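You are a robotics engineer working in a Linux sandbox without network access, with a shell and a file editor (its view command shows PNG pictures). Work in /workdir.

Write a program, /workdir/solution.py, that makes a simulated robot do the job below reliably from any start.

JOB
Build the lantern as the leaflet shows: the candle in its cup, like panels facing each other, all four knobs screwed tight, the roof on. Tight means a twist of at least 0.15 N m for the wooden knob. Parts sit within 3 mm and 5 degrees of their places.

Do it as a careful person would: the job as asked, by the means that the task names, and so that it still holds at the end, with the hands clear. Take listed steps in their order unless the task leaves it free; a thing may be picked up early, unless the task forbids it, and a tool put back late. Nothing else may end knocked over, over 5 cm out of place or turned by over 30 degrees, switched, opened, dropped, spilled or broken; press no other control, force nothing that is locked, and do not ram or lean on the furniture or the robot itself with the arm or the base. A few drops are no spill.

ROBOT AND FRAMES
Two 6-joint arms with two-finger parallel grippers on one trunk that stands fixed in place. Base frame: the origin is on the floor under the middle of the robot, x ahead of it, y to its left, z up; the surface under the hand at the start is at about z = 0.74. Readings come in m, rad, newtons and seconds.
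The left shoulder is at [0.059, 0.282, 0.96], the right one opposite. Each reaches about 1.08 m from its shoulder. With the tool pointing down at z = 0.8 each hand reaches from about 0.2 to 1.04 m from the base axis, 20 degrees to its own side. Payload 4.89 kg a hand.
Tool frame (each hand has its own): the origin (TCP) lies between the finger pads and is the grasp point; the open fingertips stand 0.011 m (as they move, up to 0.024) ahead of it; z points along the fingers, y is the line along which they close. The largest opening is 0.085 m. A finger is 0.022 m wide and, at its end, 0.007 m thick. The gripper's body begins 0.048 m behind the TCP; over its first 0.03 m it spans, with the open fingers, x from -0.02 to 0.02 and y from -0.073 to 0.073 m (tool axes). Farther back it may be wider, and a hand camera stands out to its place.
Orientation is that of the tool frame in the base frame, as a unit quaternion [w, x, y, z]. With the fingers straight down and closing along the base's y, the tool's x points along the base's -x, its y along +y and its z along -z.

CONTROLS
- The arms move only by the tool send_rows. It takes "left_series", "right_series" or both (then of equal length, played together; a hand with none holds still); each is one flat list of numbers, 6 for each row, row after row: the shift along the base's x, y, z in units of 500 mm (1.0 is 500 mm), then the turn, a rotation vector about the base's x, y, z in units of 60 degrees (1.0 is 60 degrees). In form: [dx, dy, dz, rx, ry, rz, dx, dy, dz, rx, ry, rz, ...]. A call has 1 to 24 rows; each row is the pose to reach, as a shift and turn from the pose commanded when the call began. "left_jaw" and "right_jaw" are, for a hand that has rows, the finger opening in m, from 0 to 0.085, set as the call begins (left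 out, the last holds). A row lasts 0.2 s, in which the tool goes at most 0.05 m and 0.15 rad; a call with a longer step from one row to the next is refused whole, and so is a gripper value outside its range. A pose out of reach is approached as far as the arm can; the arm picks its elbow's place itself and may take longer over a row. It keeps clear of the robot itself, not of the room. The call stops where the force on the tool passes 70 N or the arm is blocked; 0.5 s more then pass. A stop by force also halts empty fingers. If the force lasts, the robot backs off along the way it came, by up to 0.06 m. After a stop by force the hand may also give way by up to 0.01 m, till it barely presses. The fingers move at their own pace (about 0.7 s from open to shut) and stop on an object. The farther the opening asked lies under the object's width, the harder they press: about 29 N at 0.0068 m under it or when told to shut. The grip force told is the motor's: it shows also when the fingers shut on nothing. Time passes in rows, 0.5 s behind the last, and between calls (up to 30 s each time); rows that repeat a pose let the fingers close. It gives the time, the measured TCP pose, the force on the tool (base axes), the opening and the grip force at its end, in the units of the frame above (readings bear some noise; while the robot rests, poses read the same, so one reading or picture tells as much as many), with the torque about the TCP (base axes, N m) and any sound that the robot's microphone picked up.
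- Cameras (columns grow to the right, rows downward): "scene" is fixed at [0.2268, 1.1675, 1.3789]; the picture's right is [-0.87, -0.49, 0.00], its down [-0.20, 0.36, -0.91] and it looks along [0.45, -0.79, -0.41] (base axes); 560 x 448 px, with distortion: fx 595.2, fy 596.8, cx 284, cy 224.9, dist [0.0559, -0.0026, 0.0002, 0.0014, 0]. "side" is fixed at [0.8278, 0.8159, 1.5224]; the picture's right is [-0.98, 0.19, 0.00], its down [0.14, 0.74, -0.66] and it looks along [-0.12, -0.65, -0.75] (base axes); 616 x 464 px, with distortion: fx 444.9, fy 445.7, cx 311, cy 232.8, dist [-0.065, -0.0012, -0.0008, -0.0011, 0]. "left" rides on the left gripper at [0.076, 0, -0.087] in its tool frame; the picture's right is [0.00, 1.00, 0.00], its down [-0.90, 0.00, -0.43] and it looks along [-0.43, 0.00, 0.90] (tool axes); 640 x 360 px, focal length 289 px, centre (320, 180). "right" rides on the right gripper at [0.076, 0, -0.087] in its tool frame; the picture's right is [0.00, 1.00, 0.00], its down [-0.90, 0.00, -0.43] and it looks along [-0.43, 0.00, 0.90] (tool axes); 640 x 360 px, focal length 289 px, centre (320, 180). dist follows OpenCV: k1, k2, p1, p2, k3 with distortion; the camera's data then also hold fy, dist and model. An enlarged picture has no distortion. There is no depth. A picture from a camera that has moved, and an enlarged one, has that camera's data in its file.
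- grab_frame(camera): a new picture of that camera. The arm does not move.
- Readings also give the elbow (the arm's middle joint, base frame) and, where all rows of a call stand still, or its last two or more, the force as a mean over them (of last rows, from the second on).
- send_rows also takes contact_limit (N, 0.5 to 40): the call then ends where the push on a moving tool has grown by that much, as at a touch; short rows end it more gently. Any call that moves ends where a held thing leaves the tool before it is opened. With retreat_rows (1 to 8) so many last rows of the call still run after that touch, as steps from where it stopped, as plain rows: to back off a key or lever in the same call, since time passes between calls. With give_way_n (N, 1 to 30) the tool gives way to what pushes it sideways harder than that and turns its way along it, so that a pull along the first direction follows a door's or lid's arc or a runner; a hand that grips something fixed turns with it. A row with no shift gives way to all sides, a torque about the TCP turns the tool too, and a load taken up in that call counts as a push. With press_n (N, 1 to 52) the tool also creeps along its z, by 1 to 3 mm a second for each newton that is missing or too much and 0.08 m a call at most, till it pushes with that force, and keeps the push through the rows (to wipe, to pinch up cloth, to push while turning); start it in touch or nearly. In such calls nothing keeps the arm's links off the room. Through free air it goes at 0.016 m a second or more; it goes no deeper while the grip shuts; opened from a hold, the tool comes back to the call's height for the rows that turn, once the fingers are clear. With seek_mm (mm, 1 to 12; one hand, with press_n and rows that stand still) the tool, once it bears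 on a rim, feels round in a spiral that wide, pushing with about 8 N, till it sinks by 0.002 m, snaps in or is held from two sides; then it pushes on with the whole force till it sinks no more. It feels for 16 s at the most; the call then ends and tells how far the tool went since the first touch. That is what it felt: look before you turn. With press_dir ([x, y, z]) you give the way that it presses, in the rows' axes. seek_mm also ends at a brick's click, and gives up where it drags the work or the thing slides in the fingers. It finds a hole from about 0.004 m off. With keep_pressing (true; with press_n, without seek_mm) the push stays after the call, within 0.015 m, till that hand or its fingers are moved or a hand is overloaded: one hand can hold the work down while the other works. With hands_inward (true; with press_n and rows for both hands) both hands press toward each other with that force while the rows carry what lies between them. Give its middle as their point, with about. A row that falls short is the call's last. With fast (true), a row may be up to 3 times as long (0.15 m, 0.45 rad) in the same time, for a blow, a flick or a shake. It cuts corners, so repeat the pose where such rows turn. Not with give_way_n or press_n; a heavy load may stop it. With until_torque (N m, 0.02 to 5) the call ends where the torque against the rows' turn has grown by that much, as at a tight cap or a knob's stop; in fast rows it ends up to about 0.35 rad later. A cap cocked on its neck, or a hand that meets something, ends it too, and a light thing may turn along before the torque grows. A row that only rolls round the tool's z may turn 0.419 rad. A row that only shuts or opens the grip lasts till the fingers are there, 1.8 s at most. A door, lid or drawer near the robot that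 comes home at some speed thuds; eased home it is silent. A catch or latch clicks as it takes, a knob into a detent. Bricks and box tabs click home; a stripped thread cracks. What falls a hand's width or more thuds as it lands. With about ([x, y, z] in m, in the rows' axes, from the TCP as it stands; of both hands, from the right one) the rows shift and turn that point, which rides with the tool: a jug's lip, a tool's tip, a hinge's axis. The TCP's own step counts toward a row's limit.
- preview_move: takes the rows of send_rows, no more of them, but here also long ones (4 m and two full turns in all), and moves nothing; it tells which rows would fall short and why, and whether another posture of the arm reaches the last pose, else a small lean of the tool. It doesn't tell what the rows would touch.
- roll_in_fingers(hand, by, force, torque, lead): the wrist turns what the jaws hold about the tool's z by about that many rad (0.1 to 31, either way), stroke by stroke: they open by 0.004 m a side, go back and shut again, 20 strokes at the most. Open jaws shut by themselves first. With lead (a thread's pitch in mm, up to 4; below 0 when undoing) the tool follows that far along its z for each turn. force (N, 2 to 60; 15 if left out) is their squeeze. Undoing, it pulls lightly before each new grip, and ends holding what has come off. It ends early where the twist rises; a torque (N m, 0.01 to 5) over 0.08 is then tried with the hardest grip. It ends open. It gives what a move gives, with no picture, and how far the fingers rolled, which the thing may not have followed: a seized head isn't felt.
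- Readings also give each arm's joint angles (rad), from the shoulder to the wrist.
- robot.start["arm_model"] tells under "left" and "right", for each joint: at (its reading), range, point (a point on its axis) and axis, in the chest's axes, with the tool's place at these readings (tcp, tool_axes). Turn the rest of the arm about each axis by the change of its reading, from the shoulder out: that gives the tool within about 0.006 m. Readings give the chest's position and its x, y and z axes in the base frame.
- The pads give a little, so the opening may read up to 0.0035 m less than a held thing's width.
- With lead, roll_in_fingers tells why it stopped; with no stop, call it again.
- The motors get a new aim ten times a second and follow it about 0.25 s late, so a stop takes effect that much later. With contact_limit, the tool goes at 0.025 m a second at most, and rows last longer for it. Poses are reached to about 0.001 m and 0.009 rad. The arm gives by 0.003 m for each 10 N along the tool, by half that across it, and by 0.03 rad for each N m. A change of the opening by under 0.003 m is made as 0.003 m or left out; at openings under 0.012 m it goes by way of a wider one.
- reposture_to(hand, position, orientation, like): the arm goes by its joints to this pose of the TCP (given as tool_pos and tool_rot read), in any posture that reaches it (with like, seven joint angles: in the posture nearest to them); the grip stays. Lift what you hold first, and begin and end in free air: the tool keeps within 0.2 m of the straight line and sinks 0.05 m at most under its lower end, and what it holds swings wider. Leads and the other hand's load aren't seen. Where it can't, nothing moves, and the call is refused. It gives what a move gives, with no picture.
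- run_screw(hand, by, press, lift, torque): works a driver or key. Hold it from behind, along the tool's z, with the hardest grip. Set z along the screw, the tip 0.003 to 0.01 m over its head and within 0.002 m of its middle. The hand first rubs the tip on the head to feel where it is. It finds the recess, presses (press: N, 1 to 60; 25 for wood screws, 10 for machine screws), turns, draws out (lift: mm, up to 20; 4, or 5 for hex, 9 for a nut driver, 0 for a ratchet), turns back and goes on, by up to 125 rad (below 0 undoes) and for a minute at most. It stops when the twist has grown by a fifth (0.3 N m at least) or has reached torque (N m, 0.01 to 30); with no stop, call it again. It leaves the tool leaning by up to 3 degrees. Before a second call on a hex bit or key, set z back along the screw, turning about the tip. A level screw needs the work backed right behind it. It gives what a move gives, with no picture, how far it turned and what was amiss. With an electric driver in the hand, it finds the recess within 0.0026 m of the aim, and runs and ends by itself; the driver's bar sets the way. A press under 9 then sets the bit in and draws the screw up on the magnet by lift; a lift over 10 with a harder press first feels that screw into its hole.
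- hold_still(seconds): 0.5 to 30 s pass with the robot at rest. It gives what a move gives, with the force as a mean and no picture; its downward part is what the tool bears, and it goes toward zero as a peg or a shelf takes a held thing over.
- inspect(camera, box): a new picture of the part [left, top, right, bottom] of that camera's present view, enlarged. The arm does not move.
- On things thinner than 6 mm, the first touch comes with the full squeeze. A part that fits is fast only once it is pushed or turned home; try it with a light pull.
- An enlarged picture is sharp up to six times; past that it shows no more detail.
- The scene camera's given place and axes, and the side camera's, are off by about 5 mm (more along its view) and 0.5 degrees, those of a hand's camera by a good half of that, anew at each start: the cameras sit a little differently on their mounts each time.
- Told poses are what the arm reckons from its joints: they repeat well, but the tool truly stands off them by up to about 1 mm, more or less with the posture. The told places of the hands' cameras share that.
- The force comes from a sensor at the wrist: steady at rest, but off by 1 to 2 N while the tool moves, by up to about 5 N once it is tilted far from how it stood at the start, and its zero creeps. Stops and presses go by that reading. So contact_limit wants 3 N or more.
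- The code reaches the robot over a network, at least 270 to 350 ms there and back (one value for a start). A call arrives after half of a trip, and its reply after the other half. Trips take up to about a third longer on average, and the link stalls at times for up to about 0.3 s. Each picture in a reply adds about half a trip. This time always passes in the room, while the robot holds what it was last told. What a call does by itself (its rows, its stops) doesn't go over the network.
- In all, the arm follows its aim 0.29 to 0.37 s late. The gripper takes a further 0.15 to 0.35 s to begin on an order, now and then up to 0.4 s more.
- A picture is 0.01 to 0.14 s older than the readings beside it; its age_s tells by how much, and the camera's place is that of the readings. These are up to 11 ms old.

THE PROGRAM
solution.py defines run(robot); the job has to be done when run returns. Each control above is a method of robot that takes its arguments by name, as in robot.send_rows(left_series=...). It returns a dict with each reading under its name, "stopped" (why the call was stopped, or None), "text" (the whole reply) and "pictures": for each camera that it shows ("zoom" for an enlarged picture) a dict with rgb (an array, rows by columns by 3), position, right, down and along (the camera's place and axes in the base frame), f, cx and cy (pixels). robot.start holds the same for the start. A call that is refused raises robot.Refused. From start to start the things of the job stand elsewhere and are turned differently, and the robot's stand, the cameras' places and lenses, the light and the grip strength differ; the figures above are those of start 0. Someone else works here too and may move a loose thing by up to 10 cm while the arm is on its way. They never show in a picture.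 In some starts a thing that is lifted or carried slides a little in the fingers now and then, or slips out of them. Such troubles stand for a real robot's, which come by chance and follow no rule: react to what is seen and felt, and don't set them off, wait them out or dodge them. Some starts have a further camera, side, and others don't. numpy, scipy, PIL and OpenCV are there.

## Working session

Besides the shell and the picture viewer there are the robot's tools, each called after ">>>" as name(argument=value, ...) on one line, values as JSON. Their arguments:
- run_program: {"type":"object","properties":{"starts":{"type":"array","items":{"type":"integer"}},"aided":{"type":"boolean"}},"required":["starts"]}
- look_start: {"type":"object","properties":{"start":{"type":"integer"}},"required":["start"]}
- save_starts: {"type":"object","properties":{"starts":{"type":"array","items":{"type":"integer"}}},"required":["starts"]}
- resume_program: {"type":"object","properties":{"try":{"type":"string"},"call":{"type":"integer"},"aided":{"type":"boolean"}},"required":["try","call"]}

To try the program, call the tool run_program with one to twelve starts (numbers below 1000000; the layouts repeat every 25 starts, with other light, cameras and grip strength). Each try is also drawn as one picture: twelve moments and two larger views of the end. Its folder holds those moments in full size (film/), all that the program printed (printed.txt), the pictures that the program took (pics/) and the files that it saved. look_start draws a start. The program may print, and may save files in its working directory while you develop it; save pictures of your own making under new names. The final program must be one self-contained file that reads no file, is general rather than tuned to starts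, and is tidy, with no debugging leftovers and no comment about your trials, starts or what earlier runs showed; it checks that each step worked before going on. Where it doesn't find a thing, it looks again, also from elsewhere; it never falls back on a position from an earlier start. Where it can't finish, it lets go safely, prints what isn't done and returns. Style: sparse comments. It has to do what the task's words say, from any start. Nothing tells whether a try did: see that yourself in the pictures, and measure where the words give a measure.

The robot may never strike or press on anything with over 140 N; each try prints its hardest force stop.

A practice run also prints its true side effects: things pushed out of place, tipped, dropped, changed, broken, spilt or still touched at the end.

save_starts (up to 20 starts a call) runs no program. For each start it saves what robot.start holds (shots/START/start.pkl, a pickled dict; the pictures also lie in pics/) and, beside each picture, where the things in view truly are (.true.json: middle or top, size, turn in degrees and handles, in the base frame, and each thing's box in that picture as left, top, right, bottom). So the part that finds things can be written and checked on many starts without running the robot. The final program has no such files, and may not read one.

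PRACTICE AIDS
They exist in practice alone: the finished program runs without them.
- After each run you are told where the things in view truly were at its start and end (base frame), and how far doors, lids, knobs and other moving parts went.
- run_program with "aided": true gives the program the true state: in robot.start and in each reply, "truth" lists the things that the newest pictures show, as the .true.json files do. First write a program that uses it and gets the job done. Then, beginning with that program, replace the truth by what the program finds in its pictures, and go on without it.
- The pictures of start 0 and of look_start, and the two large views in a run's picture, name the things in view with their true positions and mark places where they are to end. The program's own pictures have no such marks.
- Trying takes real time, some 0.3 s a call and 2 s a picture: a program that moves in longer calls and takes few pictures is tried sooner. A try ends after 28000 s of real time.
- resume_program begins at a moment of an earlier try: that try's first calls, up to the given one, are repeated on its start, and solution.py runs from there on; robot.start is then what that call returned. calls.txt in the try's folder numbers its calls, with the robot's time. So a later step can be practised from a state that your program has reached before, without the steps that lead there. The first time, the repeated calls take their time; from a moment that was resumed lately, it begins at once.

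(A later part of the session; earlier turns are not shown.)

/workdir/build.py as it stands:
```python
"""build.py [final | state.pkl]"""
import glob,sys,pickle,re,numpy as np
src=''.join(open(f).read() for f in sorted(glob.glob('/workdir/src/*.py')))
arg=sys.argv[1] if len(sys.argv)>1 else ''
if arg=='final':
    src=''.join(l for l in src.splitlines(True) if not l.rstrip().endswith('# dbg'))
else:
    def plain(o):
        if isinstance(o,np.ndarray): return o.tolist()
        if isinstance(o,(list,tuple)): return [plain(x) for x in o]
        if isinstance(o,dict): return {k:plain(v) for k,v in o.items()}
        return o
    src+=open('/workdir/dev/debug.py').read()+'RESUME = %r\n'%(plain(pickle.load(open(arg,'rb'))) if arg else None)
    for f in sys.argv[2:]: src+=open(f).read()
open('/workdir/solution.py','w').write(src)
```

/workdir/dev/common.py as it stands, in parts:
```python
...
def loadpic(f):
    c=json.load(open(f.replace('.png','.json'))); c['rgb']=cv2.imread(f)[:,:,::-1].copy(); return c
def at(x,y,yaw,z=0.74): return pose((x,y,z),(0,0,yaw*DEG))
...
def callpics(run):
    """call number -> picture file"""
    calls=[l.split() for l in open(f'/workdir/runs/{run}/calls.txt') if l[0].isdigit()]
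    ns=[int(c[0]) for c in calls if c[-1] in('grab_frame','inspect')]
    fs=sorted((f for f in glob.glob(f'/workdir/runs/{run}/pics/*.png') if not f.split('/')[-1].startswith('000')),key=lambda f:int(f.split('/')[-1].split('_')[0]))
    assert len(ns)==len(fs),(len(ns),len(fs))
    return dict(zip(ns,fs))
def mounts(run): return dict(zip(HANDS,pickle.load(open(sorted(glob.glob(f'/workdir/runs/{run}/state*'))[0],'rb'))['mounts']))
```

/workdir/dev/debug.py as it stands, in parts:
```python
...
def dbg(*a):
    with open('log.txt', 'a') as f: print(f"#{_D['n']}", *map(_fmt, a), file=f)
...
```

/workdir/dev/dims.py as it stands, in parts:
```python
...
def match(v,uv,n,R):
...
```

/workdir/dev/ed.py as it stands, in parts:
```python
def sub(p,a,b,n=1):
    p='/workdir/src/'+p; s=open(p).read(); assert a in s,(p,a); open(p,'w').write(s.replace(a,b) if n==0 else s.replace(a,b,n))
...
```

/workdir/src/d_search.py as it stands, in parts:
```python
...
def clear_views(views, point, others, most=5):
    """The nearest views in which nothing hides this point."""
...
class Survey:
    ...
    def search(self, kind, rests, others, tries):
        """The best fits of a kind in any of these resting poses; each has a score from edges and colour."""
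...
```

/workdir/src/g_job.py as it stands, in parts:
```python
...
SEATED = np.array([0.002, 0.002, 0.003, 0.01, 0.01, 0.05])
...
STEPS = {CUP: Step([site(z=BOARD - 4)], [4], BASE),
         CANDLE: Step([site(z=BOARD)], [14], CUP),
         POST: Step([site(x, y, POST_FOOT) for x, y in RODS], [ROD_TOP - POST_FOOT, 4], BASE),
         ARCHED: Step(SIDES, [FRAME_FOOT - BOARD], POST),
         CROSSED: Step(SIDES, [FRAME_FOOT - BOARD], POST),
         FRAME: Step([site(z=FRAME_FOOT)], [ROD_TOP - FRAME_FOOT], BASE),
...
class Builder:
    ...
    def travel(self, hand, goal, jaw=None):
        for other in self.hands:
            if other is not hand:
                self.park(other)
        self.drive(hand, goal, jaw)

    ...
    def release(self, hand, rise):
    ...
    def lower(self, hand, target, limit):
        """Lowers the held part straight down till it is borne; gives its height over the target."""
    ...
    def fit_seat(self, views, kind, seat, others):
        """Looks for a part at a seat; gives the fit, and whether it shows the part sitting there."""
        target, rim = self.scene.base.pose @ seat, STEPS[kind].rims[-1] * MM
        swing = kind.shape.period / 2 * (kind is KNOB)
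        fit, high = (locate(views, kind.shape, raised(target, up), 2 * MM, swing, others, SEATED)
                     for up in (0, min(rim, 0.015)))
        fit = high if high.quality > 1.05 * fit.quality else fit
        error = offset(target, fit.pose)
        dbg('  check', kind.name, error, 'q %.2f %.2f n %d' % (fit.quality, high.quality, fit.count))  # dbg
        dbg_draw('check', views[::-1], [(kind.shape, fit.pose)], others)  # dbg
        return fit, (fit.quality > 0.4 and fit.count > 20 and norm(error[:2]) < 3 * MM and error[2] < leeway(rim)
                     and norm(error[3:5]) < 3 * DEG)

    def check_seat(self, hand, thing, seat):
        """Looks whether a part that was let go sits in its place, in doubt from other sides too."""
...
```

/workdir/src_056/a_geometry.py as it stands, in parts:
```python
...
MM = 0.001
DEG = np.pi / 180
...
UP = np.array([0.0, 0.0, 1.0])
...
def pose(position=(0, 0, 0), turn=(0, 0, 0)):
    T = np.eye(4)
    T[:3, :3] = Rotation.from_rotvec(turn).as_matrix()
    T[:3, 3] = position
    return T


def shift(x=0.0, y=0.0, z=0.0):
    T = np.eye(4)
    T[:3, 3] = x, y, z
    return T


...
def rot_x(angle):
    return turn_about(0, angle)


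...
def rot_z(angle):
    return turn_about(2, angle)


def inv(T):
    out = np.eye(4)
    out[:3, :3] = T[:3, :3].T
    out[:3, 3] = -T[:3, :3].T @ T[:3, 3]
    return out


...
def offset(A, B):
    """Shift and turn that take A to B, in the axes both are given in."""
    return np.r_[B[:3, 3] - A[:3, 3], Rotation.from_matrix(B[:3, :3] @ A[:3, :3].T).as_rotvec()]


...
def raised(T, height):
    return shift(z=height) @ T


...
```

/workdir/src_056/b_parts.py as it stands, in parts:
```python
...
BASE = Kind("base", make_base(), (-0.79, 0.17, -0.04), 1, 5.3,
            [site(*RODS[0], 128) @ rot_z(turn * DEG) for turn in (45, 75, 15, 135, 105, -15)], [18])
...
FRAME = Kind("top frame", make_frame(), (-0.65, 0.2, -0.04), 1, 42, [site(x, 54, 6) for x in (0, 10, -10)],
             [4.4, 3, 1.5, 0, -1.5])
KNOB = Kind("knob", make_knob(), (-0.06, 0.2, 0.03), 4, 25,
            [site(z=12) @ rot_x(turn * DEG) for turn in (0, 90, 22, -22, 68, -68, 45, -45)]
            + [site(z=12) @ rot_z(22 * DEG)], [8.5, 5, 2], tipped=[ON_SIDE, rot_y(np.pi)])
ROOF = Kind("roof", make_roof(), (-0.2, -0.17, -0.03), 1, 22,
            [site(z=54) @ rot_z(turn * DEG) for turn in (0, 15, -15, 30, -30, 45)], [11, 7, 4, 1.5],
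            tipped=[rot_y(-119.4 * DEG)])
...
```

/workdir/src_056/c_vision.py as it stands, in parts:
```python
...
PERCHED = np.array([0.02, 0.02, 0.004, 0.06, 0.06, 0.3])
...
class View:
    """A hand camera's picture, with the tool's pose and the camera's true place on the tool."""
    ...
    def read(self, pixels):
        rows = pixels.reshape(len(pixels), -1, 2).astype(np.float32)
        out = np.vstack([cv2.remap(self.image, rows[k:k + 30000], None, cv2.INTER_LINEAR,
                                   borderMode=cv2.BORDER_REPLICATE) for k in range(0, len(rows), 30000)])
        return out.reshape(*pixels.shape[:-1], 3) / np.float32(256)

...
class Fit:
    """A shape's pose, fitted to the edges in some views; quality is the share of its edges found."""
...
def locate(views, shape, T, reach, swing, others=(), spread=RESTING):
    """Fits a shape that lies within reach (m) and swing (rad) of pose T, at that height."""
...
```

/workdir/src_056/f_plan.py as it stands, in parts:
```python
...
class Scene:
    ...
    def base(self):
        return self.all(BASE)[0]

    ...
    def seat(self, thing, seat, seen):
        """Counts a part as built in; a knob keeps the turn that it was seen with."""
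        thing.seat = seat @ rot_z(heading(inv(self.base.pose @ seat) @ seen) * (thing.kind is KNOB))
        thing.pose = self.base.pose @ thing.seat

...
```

>>> run_program(starts=[3,28,8,13])

```text
start 3: the program ran to its end; ended at 1753 s after 511 calls; force stops 0; side effects: none; picture: runs/059_start3/film.png
truly, at the start (base frame, m): lantern base middle [0.778, 0.018, 0.815], turned 142.0 degrees; candle cup middle [0.954, 0.017, 0.749], turned 74.0 degrees; flameless candle middle [0.66, -0.413, 0.778], turned 71.0 degrees; corner post middle [0.656, 0.279, 0.795], turned -114.0 degrees; corner post middle [0.938, 0.325, 0.795], turned -98.0 degrees; corner post middle [1.0, 0.374, 0.795], turned -47.0 degrees; corner post middle [0.768, 0.392, 0.795], turned -78.0 degrees; arched panel middle [0.762, 0.215, 0.799], turned -90.0 degrees; crossed panel middle [0.804, 0.215, 0.799], turned -90.0 degrees; arched panel middle [0.846, 0.215, 0.799], turned -90.0 degrees; crossed panel middle [0.888, 0.215, 0.799], turned -90.0 degrees; top frame middle [0.934, -0.238, 0.746], turned -99.0 degrees; lantern roof middle [0.868, -0.47, 0.771], turned -41.0 degrees; wooden knob middle [0.794, -0.371, 0.753], turned -178.0 degrees; wooden knob middle [0.763, -0.323, 0.753], turned -33.0 degrees; wooden knob middle [0.712, -0.249, 0.753], turned -75.0 degrees
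truly, at the end (base frame, m): lantern base middle [0.728, 0.012, 0.815], turned 142.0 degrees; candle cup middle [0.728, 0.011, 0.771], turned 96.0 degrees; flameless candle middle [0.728, 0.011, 0.804], turned 93.0 degrees; corner post middle [0.651, 0.002, 0.817], turned -127.0 degrees; corner post middle [0.718, 0.088, 0.817], turned -128.0 degrees; corner post middle [0.803, 0.021, 0.817], turned -38.0 degrees; corner post middle [0.737, -0.064, 0.817], turned -128.0 degrees; arched panel middle [0.695, -0.03, 0.819], turned -38.0 degrees; crossed panel middle [0.684, 0.045, 0.819], turned 52.0 degrees; arched panel middle [0.761, 0.055, 0.819], turned 142.0 degrees; crossed panel middle [0.77, -0.022, 0.819], turned -128.0 degrees; top frame middle [0.727, 0.012, 0.878], turned -128.0 degrees; lantern roof middle [0.727, 0.012, 0.908], turned 52.0 degrees; wooden knob middle [0.803, 0.021, 0.897], turned -68.0 degrees; wooden knob middle [0.718, 0.087, 0.897], turned 68.0 degrees; wooden knob middle [0.737, -0.064, 0.897], turned -23.0 degrees
Setback: the candle is not where it was
Setback: the post slipped out of the fingers
The lantern is built.

start 28: the program ran to its end; ended at 1623 s after 468 calls; force stops 0; side effects: none; picture: runs/059_start28/film.png
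truly, at the start (base frame, m): lantern base middle [0.778, 0.018, 0.815], turned 142.0 degrees; candle cup middle [0.954, 0.017, 0.749], turned 74.0 degrees; flameless candle middle [0.66, -0.413, 0.778], turned 71.0 degrees; corner post middle [0.656, 0.279, 0.795], turned -114.0 degrees; corner post middle [0.938, 0.325, 0.795], turned -98.0 degrees; corner post middle [1.0, 0.374, 0.795], turned -47.0 degrees; corner post middle [0.768, 0.392, 0.795], turned -78.0 degrees; arched panel middle [0.762, 0.215, 0.799], turned -90.0 degrees; crossed panel middle [0.804, 0.215, 0.799], turned -90.0 degrees; arched panel middle [0.846, 0.215, 0.799], turned -90.0 degrees; crossed panel middle [0.888, 0.215, 0.799], turned -90.0 degrees; top frame middle [0.934, -0.238, 0.746], turned -99.0 degrees; lantern roof middle [0.868, -0.47, 0.771], turned -41.0 degrees; wooden knob middle [0.794, -0.371, 0.753], turned -178.0 degrees; wooden knob middle [0.763, -0.323, 0.753], turned -33.0 degrees; wooden knob middle [0.712, -0.249, 0.753], turned -75.0 degrees
truly, at the end (base frame, m): lantern base middle [0.728, 0.01, 0.815], turned 142.0 degrees; candle cup middle [0.728, 0.009, 0.771], turned 97.0 degrees; flameless candle middle [0.728, 0.01, 0.804], turned 89.0 degrees; corner post middle [0.652, 0.0, 0.817], turned -128.0 degrees; corner post middle [0.718, 0.086, 0.817], turned -128.0 degrees; corner post middle [0.803, 0.02, 0.817], turned -37.0 degrees; corner post middle [0.737, -0.066, 0.817], turned -128.0 degrees; arched panel middle [0.694, -0.033, 0.819], turned -38.0 degrees; crossed panel middle [0.684, 0.042, 0.819], turned 52.0 degrees; arched panel middle [0.76, 0.053, 0.819], turned -38.0 degrees; crossed panel middle [0.77, -0.024, 0.819], turned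 -127.0 degrees; top frame middle [0.728, 0.01, 0.878], turned -128.0 degrees; lantern roof middle [0.728, 0.009, 0.908], turned 53.0 degrees; wooden knob middle [0.803, 0.02, 0.897], turned -72.0 degrees; wooden knob middle [0.718, 0.086, 0.897], turned 63.0 degrees; wooden knob middle [0.737, -0.066, 0.897], turned -25.0 degrees
Setback: the candle is not where it was
The lantern is built.

start 8: the program ran to its end; ended at 1733 s after 497 calls; force stops 0; side effects: none; picture: runs/059_start8/film.png
truly, at the start (base frame, m): lantern base middle [0.779, -0.054, 0.815], turned 147.0 degrees; candle cup middle [0.878, -0.597, 0.749], turned -118.0 degrees; flameless candle middle [0.642, -0.36, 0.778], turned 83.0 degrees; corner post middle [0.731, 0.212, 0.795], turned -103.0 degrees; corner post middle [0.743, 0.298, 0.795], turned -109.0 degrees; corner post middle [0.934, 0.253, 0.795], turned -66.0 degrees; corner post middle [0.876, 0.333, 0.795], turned -58.0 degrees; arched panel middle [0.762, 0.115, 0.799], turned -90.0 degrees; crossed panel middle [0.804, 0.115, 0.799], turned -90.0 degrees; arched panel middle [0.846, 0.115, 0.799], turned -90.0 degrees; crossed panel middle [0.888, 0.115, 0.799], turned -90.0 degrees; top frame middle [0.818, -0.273, 0.746], turned -95.0 degrees; lantern roof middle [0.73, -0.453, 0.771], turned 59.0 degrees; wooden knob middle [1.046, -0.291, 0.753], turned 0.0 degrees; wooden knob middle [0.915, -0.389, 0.753], turned 30.0 degrees; wooden knob middle [0.682, -0.264, 0.753], turned 1.0 degrees
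truly, at the end (base frame, m): lantern base middle [0.685, -0.057, 0.815], turned 141.0 degrees; candle cup middle [0.686, -0.056, 0.771], turned -97.0 degrees; flameless candle middle [0.686, -0.056, 0.804], turned 105.0 degrees; corner post middle [0.676, 0.019, 0.817], turned -128.0 degrees; corner post middle [0.609, -0.065, 0.817], turned -129.0 degrees; corner post middle [0.761, -0.048, 0.817], turned -128.0 degrees; corner post middle [0.693, -0.133, 0.817], turned -130.0 degrees; arched panel middle [0.651, -0.099, 0.819], turned -39.0 degrees; crossed panel middle [0.642, -0.024, 0.819], turned 51.0 degrees; arched panel middle [0.719, -0.015, 0.819], turned -39.0 degrees; crossed panel middle [0.728, -0.091, 0.819], turned -129.0 degrees; top frame middle [0.685, -0.057, 0.878], turned -39.0 degrees; lantern roof middle [0.685, -0.057, 0.912], turned 140.0 degrees; wooden knob middle [0.677, 0.019, 0.897], turned 64.0 degrees; wooden knob middle [0.609, -0.065, 0.897], turned 156.0 degrees; wooden knob middle [0.761, -0.049, 0.897], turned 111.0 degrees
Setback: the top frame slipped out of the fingers
Setback: the roof does not sit in its place
The lantern is built.

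start 13: the program ran to its end; ended at 1708 s after 503 calls; force stops 0; side effects: none; picture: runs/059_start13/film.png
truly, at the start (base frame, m): lantern base middle [0.688, 0.037, 0.815], turned 168.0 degrees; candle cup middle [0.688, -0.236, 0.749], turned 74.0 degrees; flameless candle middle [0.743, -0.145, 0.778], turned -115.0 degrees; corner post middle [0.701, 0.312, 0.795], turned -112.0 degrees; corner post middle [0.775, 0.315, 0.795], turned -55.0 degrees; corner post middle [0.89, 0.355, 0.795], turned -115.0 degrees; corner post middle [0.996, 0.333, 0.795], turned -83.0 degrees; arched panel middle [0.762, 0.215, 0.799], turned -90.0 degrees; crossed panel middle [0.804, 0.215, 0.799], turned -90.0 degrees; arched panel middle [0.846, 0.215, 0.799], turned -90.0 degrees; crossed panel middle [0.888, 0.215, 0.799], turned -90.0 degrees; top frame middle [0.894, 0.022, 0.746], turned 21.0 degrees; lantern roof middle [0.661, -0.38, 0.771], turned 7.0 degrees; wooden knob middle [0.961, -0.369, 0.753], turned -29.0 degrees; wooden knob middle [0.912, -0.21, 0.753], turned -69.0 degrees; wooden knob middle [0.756, -0.361, 0.753], turned 13.0 degrees
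truly, at the end (base frame, m): lantern base middle [0.688, 0.037, 0.815], turned 168.0 degrees; candle cup middle [0.689, 0.036, 0.771], turned 63.0 degrees; flameless candle middle [0.69, 0.036, 0.804], turned -82.0 degrees; corner post middle [0.752, 0.079, 0.817], turned -101.0 degrees; corner post middle [0.646, 0.101, 0.817], turned -102.0 degrees; corner post middle [0.73, -0.028, 0.817], turned -102.0 degrees; corner post middle [0.624, -0.006, 0.817], turned -102.0 degrees; arched panel middle [0.699, 0.09, 0.819], turned 168.0 degrees; crossed panel middle [0.634, 0.047, 0.819], turned 78.0 degrees; arched panel middle [0.677, -0.016, 0.819], turned 168.0 degrees; crossed panel middle [0.741, 0.026, 0.819], turned -102.0 degrees; top frame middle [0.688, 0.037, 0.878], turned -12.0 degrees; lantern roof middle [0.688, 0.036, 0.908], turned -102.0 degrees; wooden knob middle [0.73, -0.027, 0.897], turned 88.0 degrees; wooden knob middle [0.624, -0.005, 0.897], turned 31.0 degrees; wooden knob middle [0.646, 0.1, 0.897], turned 92.0 degrees
Setback: the knob is not where it was
Setback: the roof does not sit in its place
The lantern is built.
```

```bash
cd /workdir && for s in 8 13; do echo == $s; awk '/INJECT twist/{f=1} f' runs/059_start$s/log.txt | grep -v " rows \|slot\|TEXT\|toppled\|standing" | cut -c1-150 | head -24; done; for s in 3 28; do awk '/INJECT twist/{f=1} f' runs/059_start$s/log.txt | grep "grip\|probe\|check" | cut -c1-150 | head -6; done; cat > dev/checks.py <<'EOF'
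import glob,re,numpy as np,collections
num=lambda l:[float(x) for x in re.findall(r'-?\d+\.\d+',l)]
R=collections.defaultdict(list)
for d in sorted(glob.glob('/workdir/runs/0*_start*')):
    if not 37<=int(d.split('/')[-1][:3])<=57: continue
    try: L=open(d+'/log.txt').read().splitlines()
    except: continue
    for i,l in enumerate(L):
        m=re.match(r'#\d+   check (.*?) <',l)
        if m and '  lantern' in L[i-1] and (i+1==len(L) or '=====' in L[i+1] or ' rows ' in L[i+1] and m[1]=='roof'): R[m[1]].append(num(l)[:7])
for k,v in R.items():
    A=np.array(v); print(k.ljust(14),len(A),'z',np.percentile(A[:,2],[0,5,50,95,99,100]).round(1),'tilt',np.percentile(np.hypot(A[:,3],A[:,4]),[50,95,100]).round(1),'q',np.percentile(A[:,6],[0,5,50]).round(2))
EOF
python3 dev/checks.py
```

```text
== 8
#444 INJECT twist (5, 1)
#448   lowered <0.21 -0.10 6.54|-0.04 -0.06 -0.04>
#452   lantern (684.3 -57.4 741.4|51.2 t0.2) <-0.83 -0.28 0.53|-0.13 0.20 -0.01> q 0.55 n 821
#452   check roof <-1.55 -0.84 6.70|-0.21 0.65 -0.55> q 0.34 0.34 n 198
#455   lantern (684.9 -57.2 741.4|51.2 t0.1) <0.57 0.15 -0.01|0.11 -0.09 0.00> q 0.58 n 918
#455   check roof <-0.64 -1.43 1.83|-0.93 0.49 -1.39> q 0.32 0.30 n 453
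#458   lantern (685.1 -56.8 741.2|51.2 t0.1) <0.17 0.39 -0.23|-0.01 -0.04 0.02> q 0.59 n 897
#458   check roof <-0.92 -2.01 2.63|-1.38 1.07 -1.55> q 0.36 0.36 n 702
#458 SETBACK the roof does not sit in its place
#496   lantern (684.3 -56.1 741.5|51.3 t0.1) <-0.77 0.72 0.36|0.18 0.13 0.09> q 0.53 n 4520
#496   check roof <-0.58 -2.22 0.73|-0.88 1.08 -1.72> q 0.46 0.46 n 897
#496   found roof (684.6 -56.3 878.5|51.3 t0.1) on_lantern 0.36
== 13
#432 INJECT twist (-7, 1)
#437   lowered <-0.31 -0.14 6.10|0.24 0.01 -0.41>
#441   lantern (687.9 35.6 740.9|78.1 t0.1) <-0.11 -0.17 -0.38|-0.11 -0.06 -0.02> q 0.56 n 823
#441   check roof <2.77 -1.77 5.44|0.03 -0.16 0.67> q 0.19 0.19 n 214
#444   lantern (687.8 35.4 741.2|78.1 t0.0) <-0.07 -0.21 0.32|0.01 0.12 0.00> q 0.55 n 924
#444   check roof <2.34 -1.07 6.04|-0.00 -0.11 1.02> q 0.15 0.15 n 459
#447   lantern (687.9 36.0 741.0|78.1 t0.0) <0.03 0.61 -0.26|0.02 -0.02 -0.00> q 0.56 n 925
#447   check roof <2.44 -1.67 6.01|-0.19 -0.12 1.10> q 0.14 0.14 n 707
#447 SETBACK the roof does not sit in its place
#485   lantern (687.3 37.0 740.7|78.3 t0.2) <-0.57 0.93 -0.26|-0.04 0.14 0.20> q 0.49 n 4649
#485   check roof <3.02 1.20 5.94|0.54 -0.54 3.95> q 0.33 0.33 n 884
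#485   found roof (690.7 38.2 883.6|82.3 t0.7) on_lantern 0.22
#485   found roof (691.4 37.3 883.4|174.5 t1.3) perched 0.48
#485 ===== roof cpu 142 rss 331
#485 plan roof right (689.8 37.3 950.6|-95.5 t1.3) -> (687.8 37.0 944.9|168.3 t0.2) 0.03
#487   measure roof (692.0 37.5 883.7|174.3 t1.5) <0.64 0.23 0.31|0.53 -0.05 -0.19> q 0.73 n 202
#489   width 0.0218
#495   grip roof <0.01 0.29 -0.09|-0.43 -0.02 -0.23> q 0.88 0.88 n 147
#495   lantern (687.9 35.6 741.2|78.1 t0.1) <0.56 -1.39 0.46|0.03 -0.21 -0.18> q 0.74 n 677
#495   near <-0.15 0.14 -0.27|-0.01 0.01 -0.14> q 0.84 n 71
#497   over <-0.48 0.37 10.05|0.11 0.23 0.07>
#498   probe [0. 0. 0.] below rim 7.7 ok
#502   lantern (687.6 35.7 741.1|78.1 t0.1) <-0.28 0.09 -0.09|0.03 0.03 -0.01> q 0.69 n 859
#502   check roof <0.36 -0.50 -0.89|0.04 0.19 -0.24> q 0.75 0.38 n 177
#502   grip roof <-0.39 0.08 -0.41|0.06 -0.52 6.27> q 0.82 0.82 n 144
#506   probe [0. 0. 0.] below rim 7.8 ok
#510   check roof <-0.65 0.18 -0.84|-0.05 -0.10 -0.17> q 0.79 0.42 n 170
#459   grip roof <0.29 0.05 -0.58|0.26 -0.52 -8.73> q 0.81 0.81 n 145
#463   probe [0. 0. 0.] below rim 7.3 ok
#467   check roof <0.39 -0.49 -0.97|-0.06 -0.09 0.15> q 0.79 0.41 n 173
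cup            53 z [0.1 0.8 1.  1.2 1.3 1.4] tilt [0.1 0.2 0.2] q [0.55 0.79 0.86]
candle         49 z [-2.   1.5  1.8  2.2  2.3  2.3] tilt [0.1 0.3 0.3] q [0.51 0.56 0.6 ]
post           198 z [-1.2 -0.6  0.1  0.7  0.8  1.1] tilt [0.1 0.2 0.3] q [0.61 0.66 0.71]
arched panel   96 z [-2.  -1.8 -1.   1.8  3.4  3.5] tilt [0.1 0.2 0.3] q [0.44 0.48 0.7 ]
crossed panel  96 z [-2.3 -2.1 -1.2  0.3  0.6  0.7] tilt [0.1 0.3 0.3] q [0.58 0.7  0.83]
top frame      48 z [-0.1 -0.1  0.1  0.3  0.4  0.5] tilt [0.1 0.3 0.4] q [0.6  0.6  0.66]
knob           186 z [0.1 0.6 1.2 1.9 2.4 3. ] tilt [0.1 0.3 0.4] q [0.64 0.71 0.81]
roof           45 z [-1.1 -1.1 -0.9 -0.5 -0.3 -0.2] tilt [0.2 0.3 0.4] q [0.7  0.72 0.78]
```

```bash
cd /workdir && sed -n '/^def locate/,/^def /p' src/c_vision.py | head -16; cat > dev/roofseat.py <<'EOF'
exec(open('/workdir/dev/common.py').read())
def fmt(a): return "<%.1f %.1f %.1f|%.1f %.1f %.1f>"%(*a[:3]*1000,*a[3:]/DEG)
def tcp(l): return [float(x) for x in re.search(r'\((\S+) (\S+) (\S+)\|(\S+)',l).groups()]
def trial(tag,views,base):
    target=base@STEPS[ROOF].seats[0]; others=[(BASE.shape,base),(FRAME.shape,base@STEPS[FRAME].seats[0])]+[(KNOB.shape,base@S) for S in STEPS[KNOB].seats]
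    t=time.time()
    fit=locate(views,ROOF.shape,target,2*MM,0,others,SEATED)
    loose=Fit(views,ROOF.shape,fit.pose,PERCHED,others,5*MM)
    tilt=max((locate(views,ROOF.shape,raised(target,3.5*MM)@turn@rot_x(6*DEG),6*MM,3*DEG,others,PERCHED) for turn in ROOF.turns),key=lambda f:f.quality)
    print(tag,'seat %.2f'%fit.quality,'| loose %.2f'%loose.quality,fmt(offset(target,loose.pose)),'| tilt %.2f'%tilt.quality,fmt(offset(target,tilt.pose)),'%.1fs'%(time.time()-t))
for run in sys.argv[1:]:
    L=open(f'/workdir/runs/{run}/log.txt').read().splitlines(); P=callpics(run); M=mounts(run); vs=[]
    for i,l in enumerate(L):
        if '  check roof' in l:
            n=int(l.split()[0][1:]); x,y,z,a=tcp([k for k in L[:i] if '  lantern' in k][-1]); base=at(x*MM,y*MM,a,z*MM)
            if 'zoom' in P.get(n,''):
                name='left' if 'left' in P[n-1] else 'right'; vs.append(View(loadpic(P[n]),M[name],0.031)); trial(run[4:]+' #%d'%n,vs,base)
            else:
                ns=[k for k in sorted(P) if k<=n][-18:]; vs=[View(loadpic(P[k]),M['left' if 'left' in P[k] else 'right'],0.085) for k in ns]
                trial(run[4:]+' survey',clear_views(vs,base[:3,3]+0.2*UP,[]),base); vs=[]
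EOF
python3 dev/roofseat.py 059_start8 059_start13 059_start3 056_start131 056_start132 057_start145 057_start140 057_start138
```

```text
def locate(views, shape, T, reach, swing, others=(), spread=RESTING):
    """Fits a shape that lies within reach (m) and swing (rad) of pose T, at that height."""
    others = list(others)
    step = max(reach / 14, 0.6 * MM, 0.8 / max(v.scale(T[:3, 3]) for v in views))
    while True:
        width = max(norm(shape.vertices[:, :2]).max(), shape.radius * np.sin(lean(T)))
        turns = round(swing * width / step / 1.5)
        guesses = [spun(T, shape.middle, k * swing / max(turns, 1) * UP) for k in range(-turns, turns + 1)]
        T = best_guess(views, shape, guesses, grid(reach, step), step, others)[0]
        if step <= 1.5 * MM:
            return Fit(views, shape, T, spread, others, 1.5 * step + 0.5 * MM)
        reach, swing, step = 2 * step, min(swing, 3 * step / width), max(step / 3, 1.2 * MM)


def calibrate(mount, groups):
start8 #452 seat 0.30 | loose 0.88 <-1.2 -1.9 2.2|-4.4 3.6 -1.7> | tilt 0.72 <-1.2 -2.0 2.2|-0.6 6.3 88.2> 0.2s
start8 #455 seat 0.29 | loose 0.79 <-1.8 -2.2 2.1|-4.5 3.7 -1.7> | tilt 0.64 <-1.8 -2.3 2.2|-0.6 6.4 88.2> 0.3s
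start8 #458 seat 0.31 | loose 0.75 <-1.9 -2.6 2.4|-4.5 3.6 -1.8> | tilt 0.60 <-1.9 -2.7 2.5|-0.6 6.4 88.1> 0.5s
start8 survey seat 0.46 | loose 0.65 <-1.1 -3.1 2.8|-4.3 3.7 -1.8> | tilt 0.65 <-1.1 -3.1 2.9|-0.5 6.2 88.1> 0.6s
start13 #441 seat 0.14 | loose 0.82 <3.9 1.4 5.7|0.2 -1.1 6.5> | tilt 0.36 <4.0 -0.6 4.8|-2.5 1.1 94.9> 0.1s
start13 #444 seat 0.12 | loose 0.80 <4.0 1.6 5.5|0.3 -1.1 6.4> | tilt 0.32 <4.0 -0.7 4.9|-2.9 2.0 94.9> 0.3s
start13 #447 seat 0.11 | loose 0.78 <3.9 1.1 5.5|0.2 -1.1 6.4> | tilt 0.27 <4.0 1.3 4.9|6.4 -0.4 -174.7> 0.4s
start13 survey seat 0.23 | loose 0.54 <4.0 0.3 5.7|0.3 -1.3 6.3> | tilt 0.54 <4.0 0.3 5.7|2.1 0.3 -173.8> 0.5s
start13 #502 seat 0.75 | loose 0.86 <0.3 -0.7 -1.0|0.1 0.1 -0.2> | tilt 0.75 <0.3 -0.7 -0.9|0.1 0.2 -0.2> 0.1s
start3 #510 seat 0.79 | loose 0.90 <-0.6 -0.1 -0.9|0.1 -0.1 -0.1> | tilt 0.79 <-0.6 -0.1 -0.8|0.1 -0.0 -90.1> 0.1s
start131 #480 seat 0.79 | loose 0.87 <-0.4 1.5 -1.2|0.1 -0.1 0.1> | tilt 0.49 <-1.9 2.4 1.2|1.7 -0.8 0.6> 0.2s
start132 #542 seat 0.73 | loose 0.84 <-0.3 -0.4 -1.1|0.0 -0.3 -0.2> | tilt 0.37 <-2.0 -2.2 2.8|-2.8 2.3 89.1> 0.1s
start145 #639 seat 0.72 | loose 0.82 <-0.1 0.4 -0.4|0.1 0.3 -0.0> | tilt 0.72 <-0.1 0.4 -0.3|-0.2 0.4 -90.0> 0.2s
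start140 #435 seat 0.70 | loose 0.79 <0.3 0.3 -0.7|-0.0 0.3 -0.2> | tilt 0.49 <0.6 0.3 -0.9|-0.9 0.5 179.6> 0.1s
start138 #448 seat 0.78 | loose 0.89 <0.3 -0.5 -0.9|-0.0 -0.0 0.1> | tilt 0.78 <0.3 -0.5 -0.8|0.0 -0.0 -179.8> 0.2s
```

```bash
cd /workdir && python3 - <<'EOF'
exec(open('dev/ed.py').read())
sub('g_job.py','''        fit = high if high.quality > 1.05 * fit.quality else fit
''','''        fit = high if high.quality > 1.05 * fit.quality else fit
        if kind is ROOF:  # It may lean with one edge in the opening.
            fit.pose = Fit(views, kind.shape, fit.pose, PERCHED, others, 5 * MM).pose
''')
EOF
sed -i 's/^    tilt=max.*$//; s/^    print(tag.*$/    e=offset(target,loose.pose); ALL.append((norm(e[:2])*1000,e[2]*1000,norm(e[3:5])\/DEG,fit.quality))/; s/^def trial/ALL=[]\ndef trial/' dev/roofseat.py; echo "print(len(ALL)); print(np.percentile(ALL,[0,50,90,100],axis=0).T)" >> dev/roofseat.py; python3 dev/roofseat.py $(cd runs; ls -d 041_* 047_* 056_* 057_*) 2>&1 | tail -6
cat > exp/rooftwist.py <<'EOF'

_start=int(re.search(r'start(\d+)', os.getcwd())[1])
_TW={8:(5,0.003,0.003),13:(0,0.005,0),20:(2,-0.002,0.005)}[_start]
_insert=Builder.insert; _mg=Builder.measure_grip; _once=[1]
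def _ins(b,hand,seat):
    if hand.held.kind is ROOF and _once:
        _once.pop(); hand.grip=hand.grip@rot_z(_TW[0]*DEG); dbg('INJECT twist',_TW)
        thing=hand.held; target=b.scene.base.pose@seat@shift(*_TW[1:],0)
        b.travel(hand,raised(target@inv(hand.grip),0.03)); b.lower(hand,target,5); b.release(hand,0.05)
        return b.check_seat(hand,thing,seat)
    return _insert(b,hand,seat)
Builder.insert=_ins
EOF
python3 build.py '' exp/rooftwist.py
```

```text
39
[[ 0.25  0.63  1.42  1.6 ]
 [-1.16 -0.95 -0.67 -0.2 ]
 [ 0.01  0.15  0.26  0.36]
 [ 0.7   0.78  0.81  0.85]]
```

>>> run_program(starts=[8,13,20])

```text
start 8: the program ran to its end; ended at 1970 s after 598 calls; force stops 0; side effects: none; picture: runs/060_start8/film.png
truly, at the start (base frame, m): lantern base middle [0.779, -0.054, 0.815], turned 147.0 degrees; candle cup middle [0.878, -0.597, 0.749], turned -118.0 degrees; flameless candle middle [0.642, -0.36, 0.778], turned 83.0 degrees; corner post middle [0.731, 0.212, 0.795], turned -103.0 degrees; corner post middle [0.743, 0.298, 0.795], turned -109.0 degrees; corner post middle [0.934, 0.253, 0.795], turned -66.0 degrees; corner post middle [0.876, 0.333, 0.795], turned -58.0 degrees; arched panel middle [0.762, 0.115, 0.799], turned -90.0 degrees; crossed panel middle [0.804, 0.115, 0.799], turned -90.0 degrees; arched panel middle [0.846, 0.115, 0.799], turned -90.0 degrees; crossed panel middle [0.888, 0.115, 0.799], turned -90.0 degrees; top frame middle [0.818, -0.273, 0.746], turned -95.0 degrees; lantern roof middle [0.73, -0.453, 0.771], turned 59.0 degrees; wooden knob middle [1.046, -0.291, 0.753], turned 0.0 degrees; wooden knob middle [0.915, -0.389, 0.753], turned 30.0 degrees; wooden knob middle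 [0.682, -0.264, 0.753], turned 1.0 degrees
truly, at the end (base frame, m): lantern base middle [0.686, -0.057, 0.815], turned 141.0 degrees; candle cup middle [0.686, -0.057, 0.771], turned -98.0 degrees; flameless candle middle [0.687, -0.057, 0.804], turned 103.0 degrees; corner post middle [0.679, 0.019, 0.817], turned -130.0 degrees; corner post middle [0.61, -0.065, 0.817], turned -129.0 degrees; corner post middle [0.763, -0.05, 0.817], turned -129.0 degrees; corner post middle [0.693, -0.134, 0.817], turned -40.0 degrees; arched panel middle [0.651, -0.099, 0.819], turned -40.0 degrees; crossed panel middle [0.644, -0.023, 0.819], turned 50.0 degrees; arched panel middle [0.721, -0.015, 0.819], turned -39.0 degrees; crossed panel middle [0.728, -0.092, 0.819], turned -130.0 degrees; top frame middle [0.687, -0.057, 0.878], turned -39.0 degrees; lantern roof middle [0.686, -0.057, 0.908], turned 141.0 degrees; wooden knob middle [0.679, 0.019, 0.897], turned 63.0 degrees; wooden knob middle [0.61, -0.065, 0.897], turned 155.0 degrees; wooden knob middle [0.762, -0.05, 0.897], turned 111.0 degrees
Setback: the post slipped out of the fingers
Setback: the knob slipped out of the fingers
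Setback: the roof does not sit in its place
The lantern is built.

start 13: the program ran to its end; ended at 1785 s after 553 calls; force stops 0; side effects: none; picture: runs/060_start13/film.png
truly, at the start (base frame, m): lantern base middle [0.688, 0.037, 0.815], turned 168.0 degrees; candle cup middle [0.688, -0.236, 0.749], turned 74.0 degrees; flameless candle middle [0.743, -0.145, 0.778], turned -115.0 degrees; corner post middle [0.701, 0.312, 0.795], turned -112.0 degrees; corner post middle [0.775, 0.315, 0.795], turned -55.0 degrees; corner post middle [0.89, 0.355, 0.795], turned -115.0 degrees; corner post middle [0.996, 0.333, 0.795], turned -83.0 degrees; arched panel middle [0.762, 0.215, 0.799], turned -90.0 degrees; crossed panel middle [0.804, 0.215, 0.799], turned -90.0 degrees; arched panel middle [0.846, 0.215, 0.799], turned -90.0 degrees; crossed panel middle [0.888, 0.215, 0.799], turned -90.0 degrees; top frame middle [0.894, 0.022, 0.746], turned 21.0 degrees; lantern roof middle [0.661, -0.38, 0.771], turned 7.0 degrees; wooden knob middle [0.961, -0.369, 0.753], turned -29.0 degrees; wooden knob middle [0.912, -0.21, 0.753], turned -69.0 degrees; wooden knob middle [0.756, -0.361, 0.753], turned 13.0 degrees
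truly, at the end (base frame, m): lantern base middle [0.688, 0.037, 0.815], turned 168.0 degrees; candle cup middle [0.688, 0.036, 0.771], turned 63.0 degrees; flameless candle middle [0.687, 0.036, 0.804], turned -82.0 degrees; corner post middle [0.751, 0.079, 0.817], turned -102.0 degrees; corner post middle [0.646, 0.101, 0.817], turned -102.0 degrees; corner post middle [0.73, -0.027, 0.817], turned -100.0 degrees; corner post middle [0.624, -0.005, 0.817], turned -102.0 degrees; arched panel middle [0.699, 0.09, 0.819], turned 168.0 degrees; crossed panel middle [0.635, 0.048, 0.819], turned 78.0 degrees; arched panel middle [0.677, -0.017, 0.819], turned -12.0 degrees; crossed panel middle [0.74, 0.026, 0.819], turned -102.0 degrees; top frame middle [0.688, 0.038, 0.878], turned -12.0 degrees; lantern roof middle [0.688, 0.038, 0.908], turned -12.0 degrees; wooden knob middle [0.73, -0.027, 0.897], turned 88.0 degrees; wooden knob middle [0.624, -0.005, 0.897], turned 45.0 degrees; wooden knob middle [0.646, 0.101, 0.897], turned 92.0 degrees
Setback: the knob is not where it was
Setback: the roof does not sit in its place
The lantern is built.

start 20: the program ran to its end; ended at 1823 s after 514 calls; force stops 0; side effects: none; picture: runs/060_start20/film.png
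truly, at the start (base frame, m): lantern base middle [0.719, 0.071, 0.815], turned 179.0 degrees; candle cup middle [0.965, -0.139, 0.749], turned 134.0 degrees; flameless candle middle [1.042, -0.354, 0.778], turned -49.0 degrees; corner post middle [0.688, 0.318, 0.795], turned -70.0 degrees; corner post middle [0.733, 0.452, 0.795], turned -73.0 degrees; corner post middle [0.822, 0.424, 0.795], turned -123.0 degrees; corner post middle [0.871, 0.465, 0.795], turned -85.0 degrees; arched panel middle [0.762, 0.265, 0.799], turned -90.0 degrees; crossed panel middle [0.804, 0.265, 0.799], turned -90.0 degrees; arched panel middle [0.846, 0.265, 0.799], turned -90.0 degrees; crossed panel middle [0.888, 0.265, 0.799], turned -90.0 degrees; top frame middle [0.921, 0.099, 0.746], turned -60.0 degrees; lantern roof middle [0.857, -0.128, 0.771], turned 19.0 degrees; wooden knob middle [0.891, -0.353, 0.753], turned 94.0 degrees; wooden knob middle [0.894, -0.489, 0.753], turned 91.0 degrees; wooden knob middle [0.686, -0.314, 0.753], turned 142.0 degrees
truly, at the end (base frame, m): lantern base middle [0.702, 0.055, 0.815], turned 180.0 degrees; candle cup middle [0.702, 0.055, 0.771], turned 134.0 degrees; flameless candle middle [0.702, 0.056, 0.804], turned -18.0 degrees; corner post middle [0.756, 0.109, 0.817], turned -89.0 degrees; corner post middle [0.648, 0.109, 0.817], turned -90.0 degrees; corner post middle [0.755, 0.001, 0.817], turned 179.0 degrees; corner post middle [0.647, 0.001, 0.817], turned -90.0 degrees; arched panel middle [0.702, 0.109, 0.819], turned 179.0 degrees; crossed panel middle [0.647, 0.056, 0.819], turned 90.0 degrees; arched panel middle [0.701, 0.001, 0.819], turned -180.0 degrees; crossed panel middle [0.756, 0.055, 0.819],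 turned -90.0 degrees; top frame middle [0.702, 0.055, 0.878], turned -90.0 degrees; lantern roof middle [0.702, 0.055, 0.908], turned -90.0 degrees; wooden knob middle [0.647, 0.001, 0.897], turned -169.0 degrees; wooden knob middle [0.755, 0.0, 0.897], turned 145.0 degrees; wooden knob middle [0.648, 0.109, 0.897], turned -123.0 degrees
Setback: the candle is not where it was
Setback: the roof does not sit in its place
The lantern is built.
```

```bash
cd /workdir && python3 build.py final && cp -r src src_061 && cp solution.py final_061.py && wc -l solution.py && awk 'length>120' solution.py | wc -l && grep -n -i "dbg\|debug\|open(\|truth\|inject" solution.py | head; python3 -m pyflakes solution.py 2>&1 | head; diff final_058.py solution.py
```

```text
2134 solution.py
0
python3.13: No module named pyflakes
924a925,926
>             if kind is ROOF and lean(fit.pose) > 150 * DEG:  # Upside down, any bare square passes for it.
>                 fit.score *= 0.7
1690c1692
<         """Finds how the held thing sits in the fingers."""
---
>         """Finds how the held thing sits in the fingers; the roof may also twist about its round top."""
1695c1697,1698
<         swings = [rot_y(angle * DEG) @ hand.grip for angle in range(-20, 21)]
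---
>         twists = range(-12, 13, 2) if thing.kind is ROOF else [0]
>         swings = [rot_y(swing * DEG) @ hand.grip @ rot_z(twist * DEG) for swing in range(-20, 21) for twist in twists]
2038a2042,2043
>         if kind is ROOF:  # It may lean with one edge in the opening.
>             fit.pose = Fit(views, kind.shape, fit.pose, PERCHED, others, 5 * MM).pose
```

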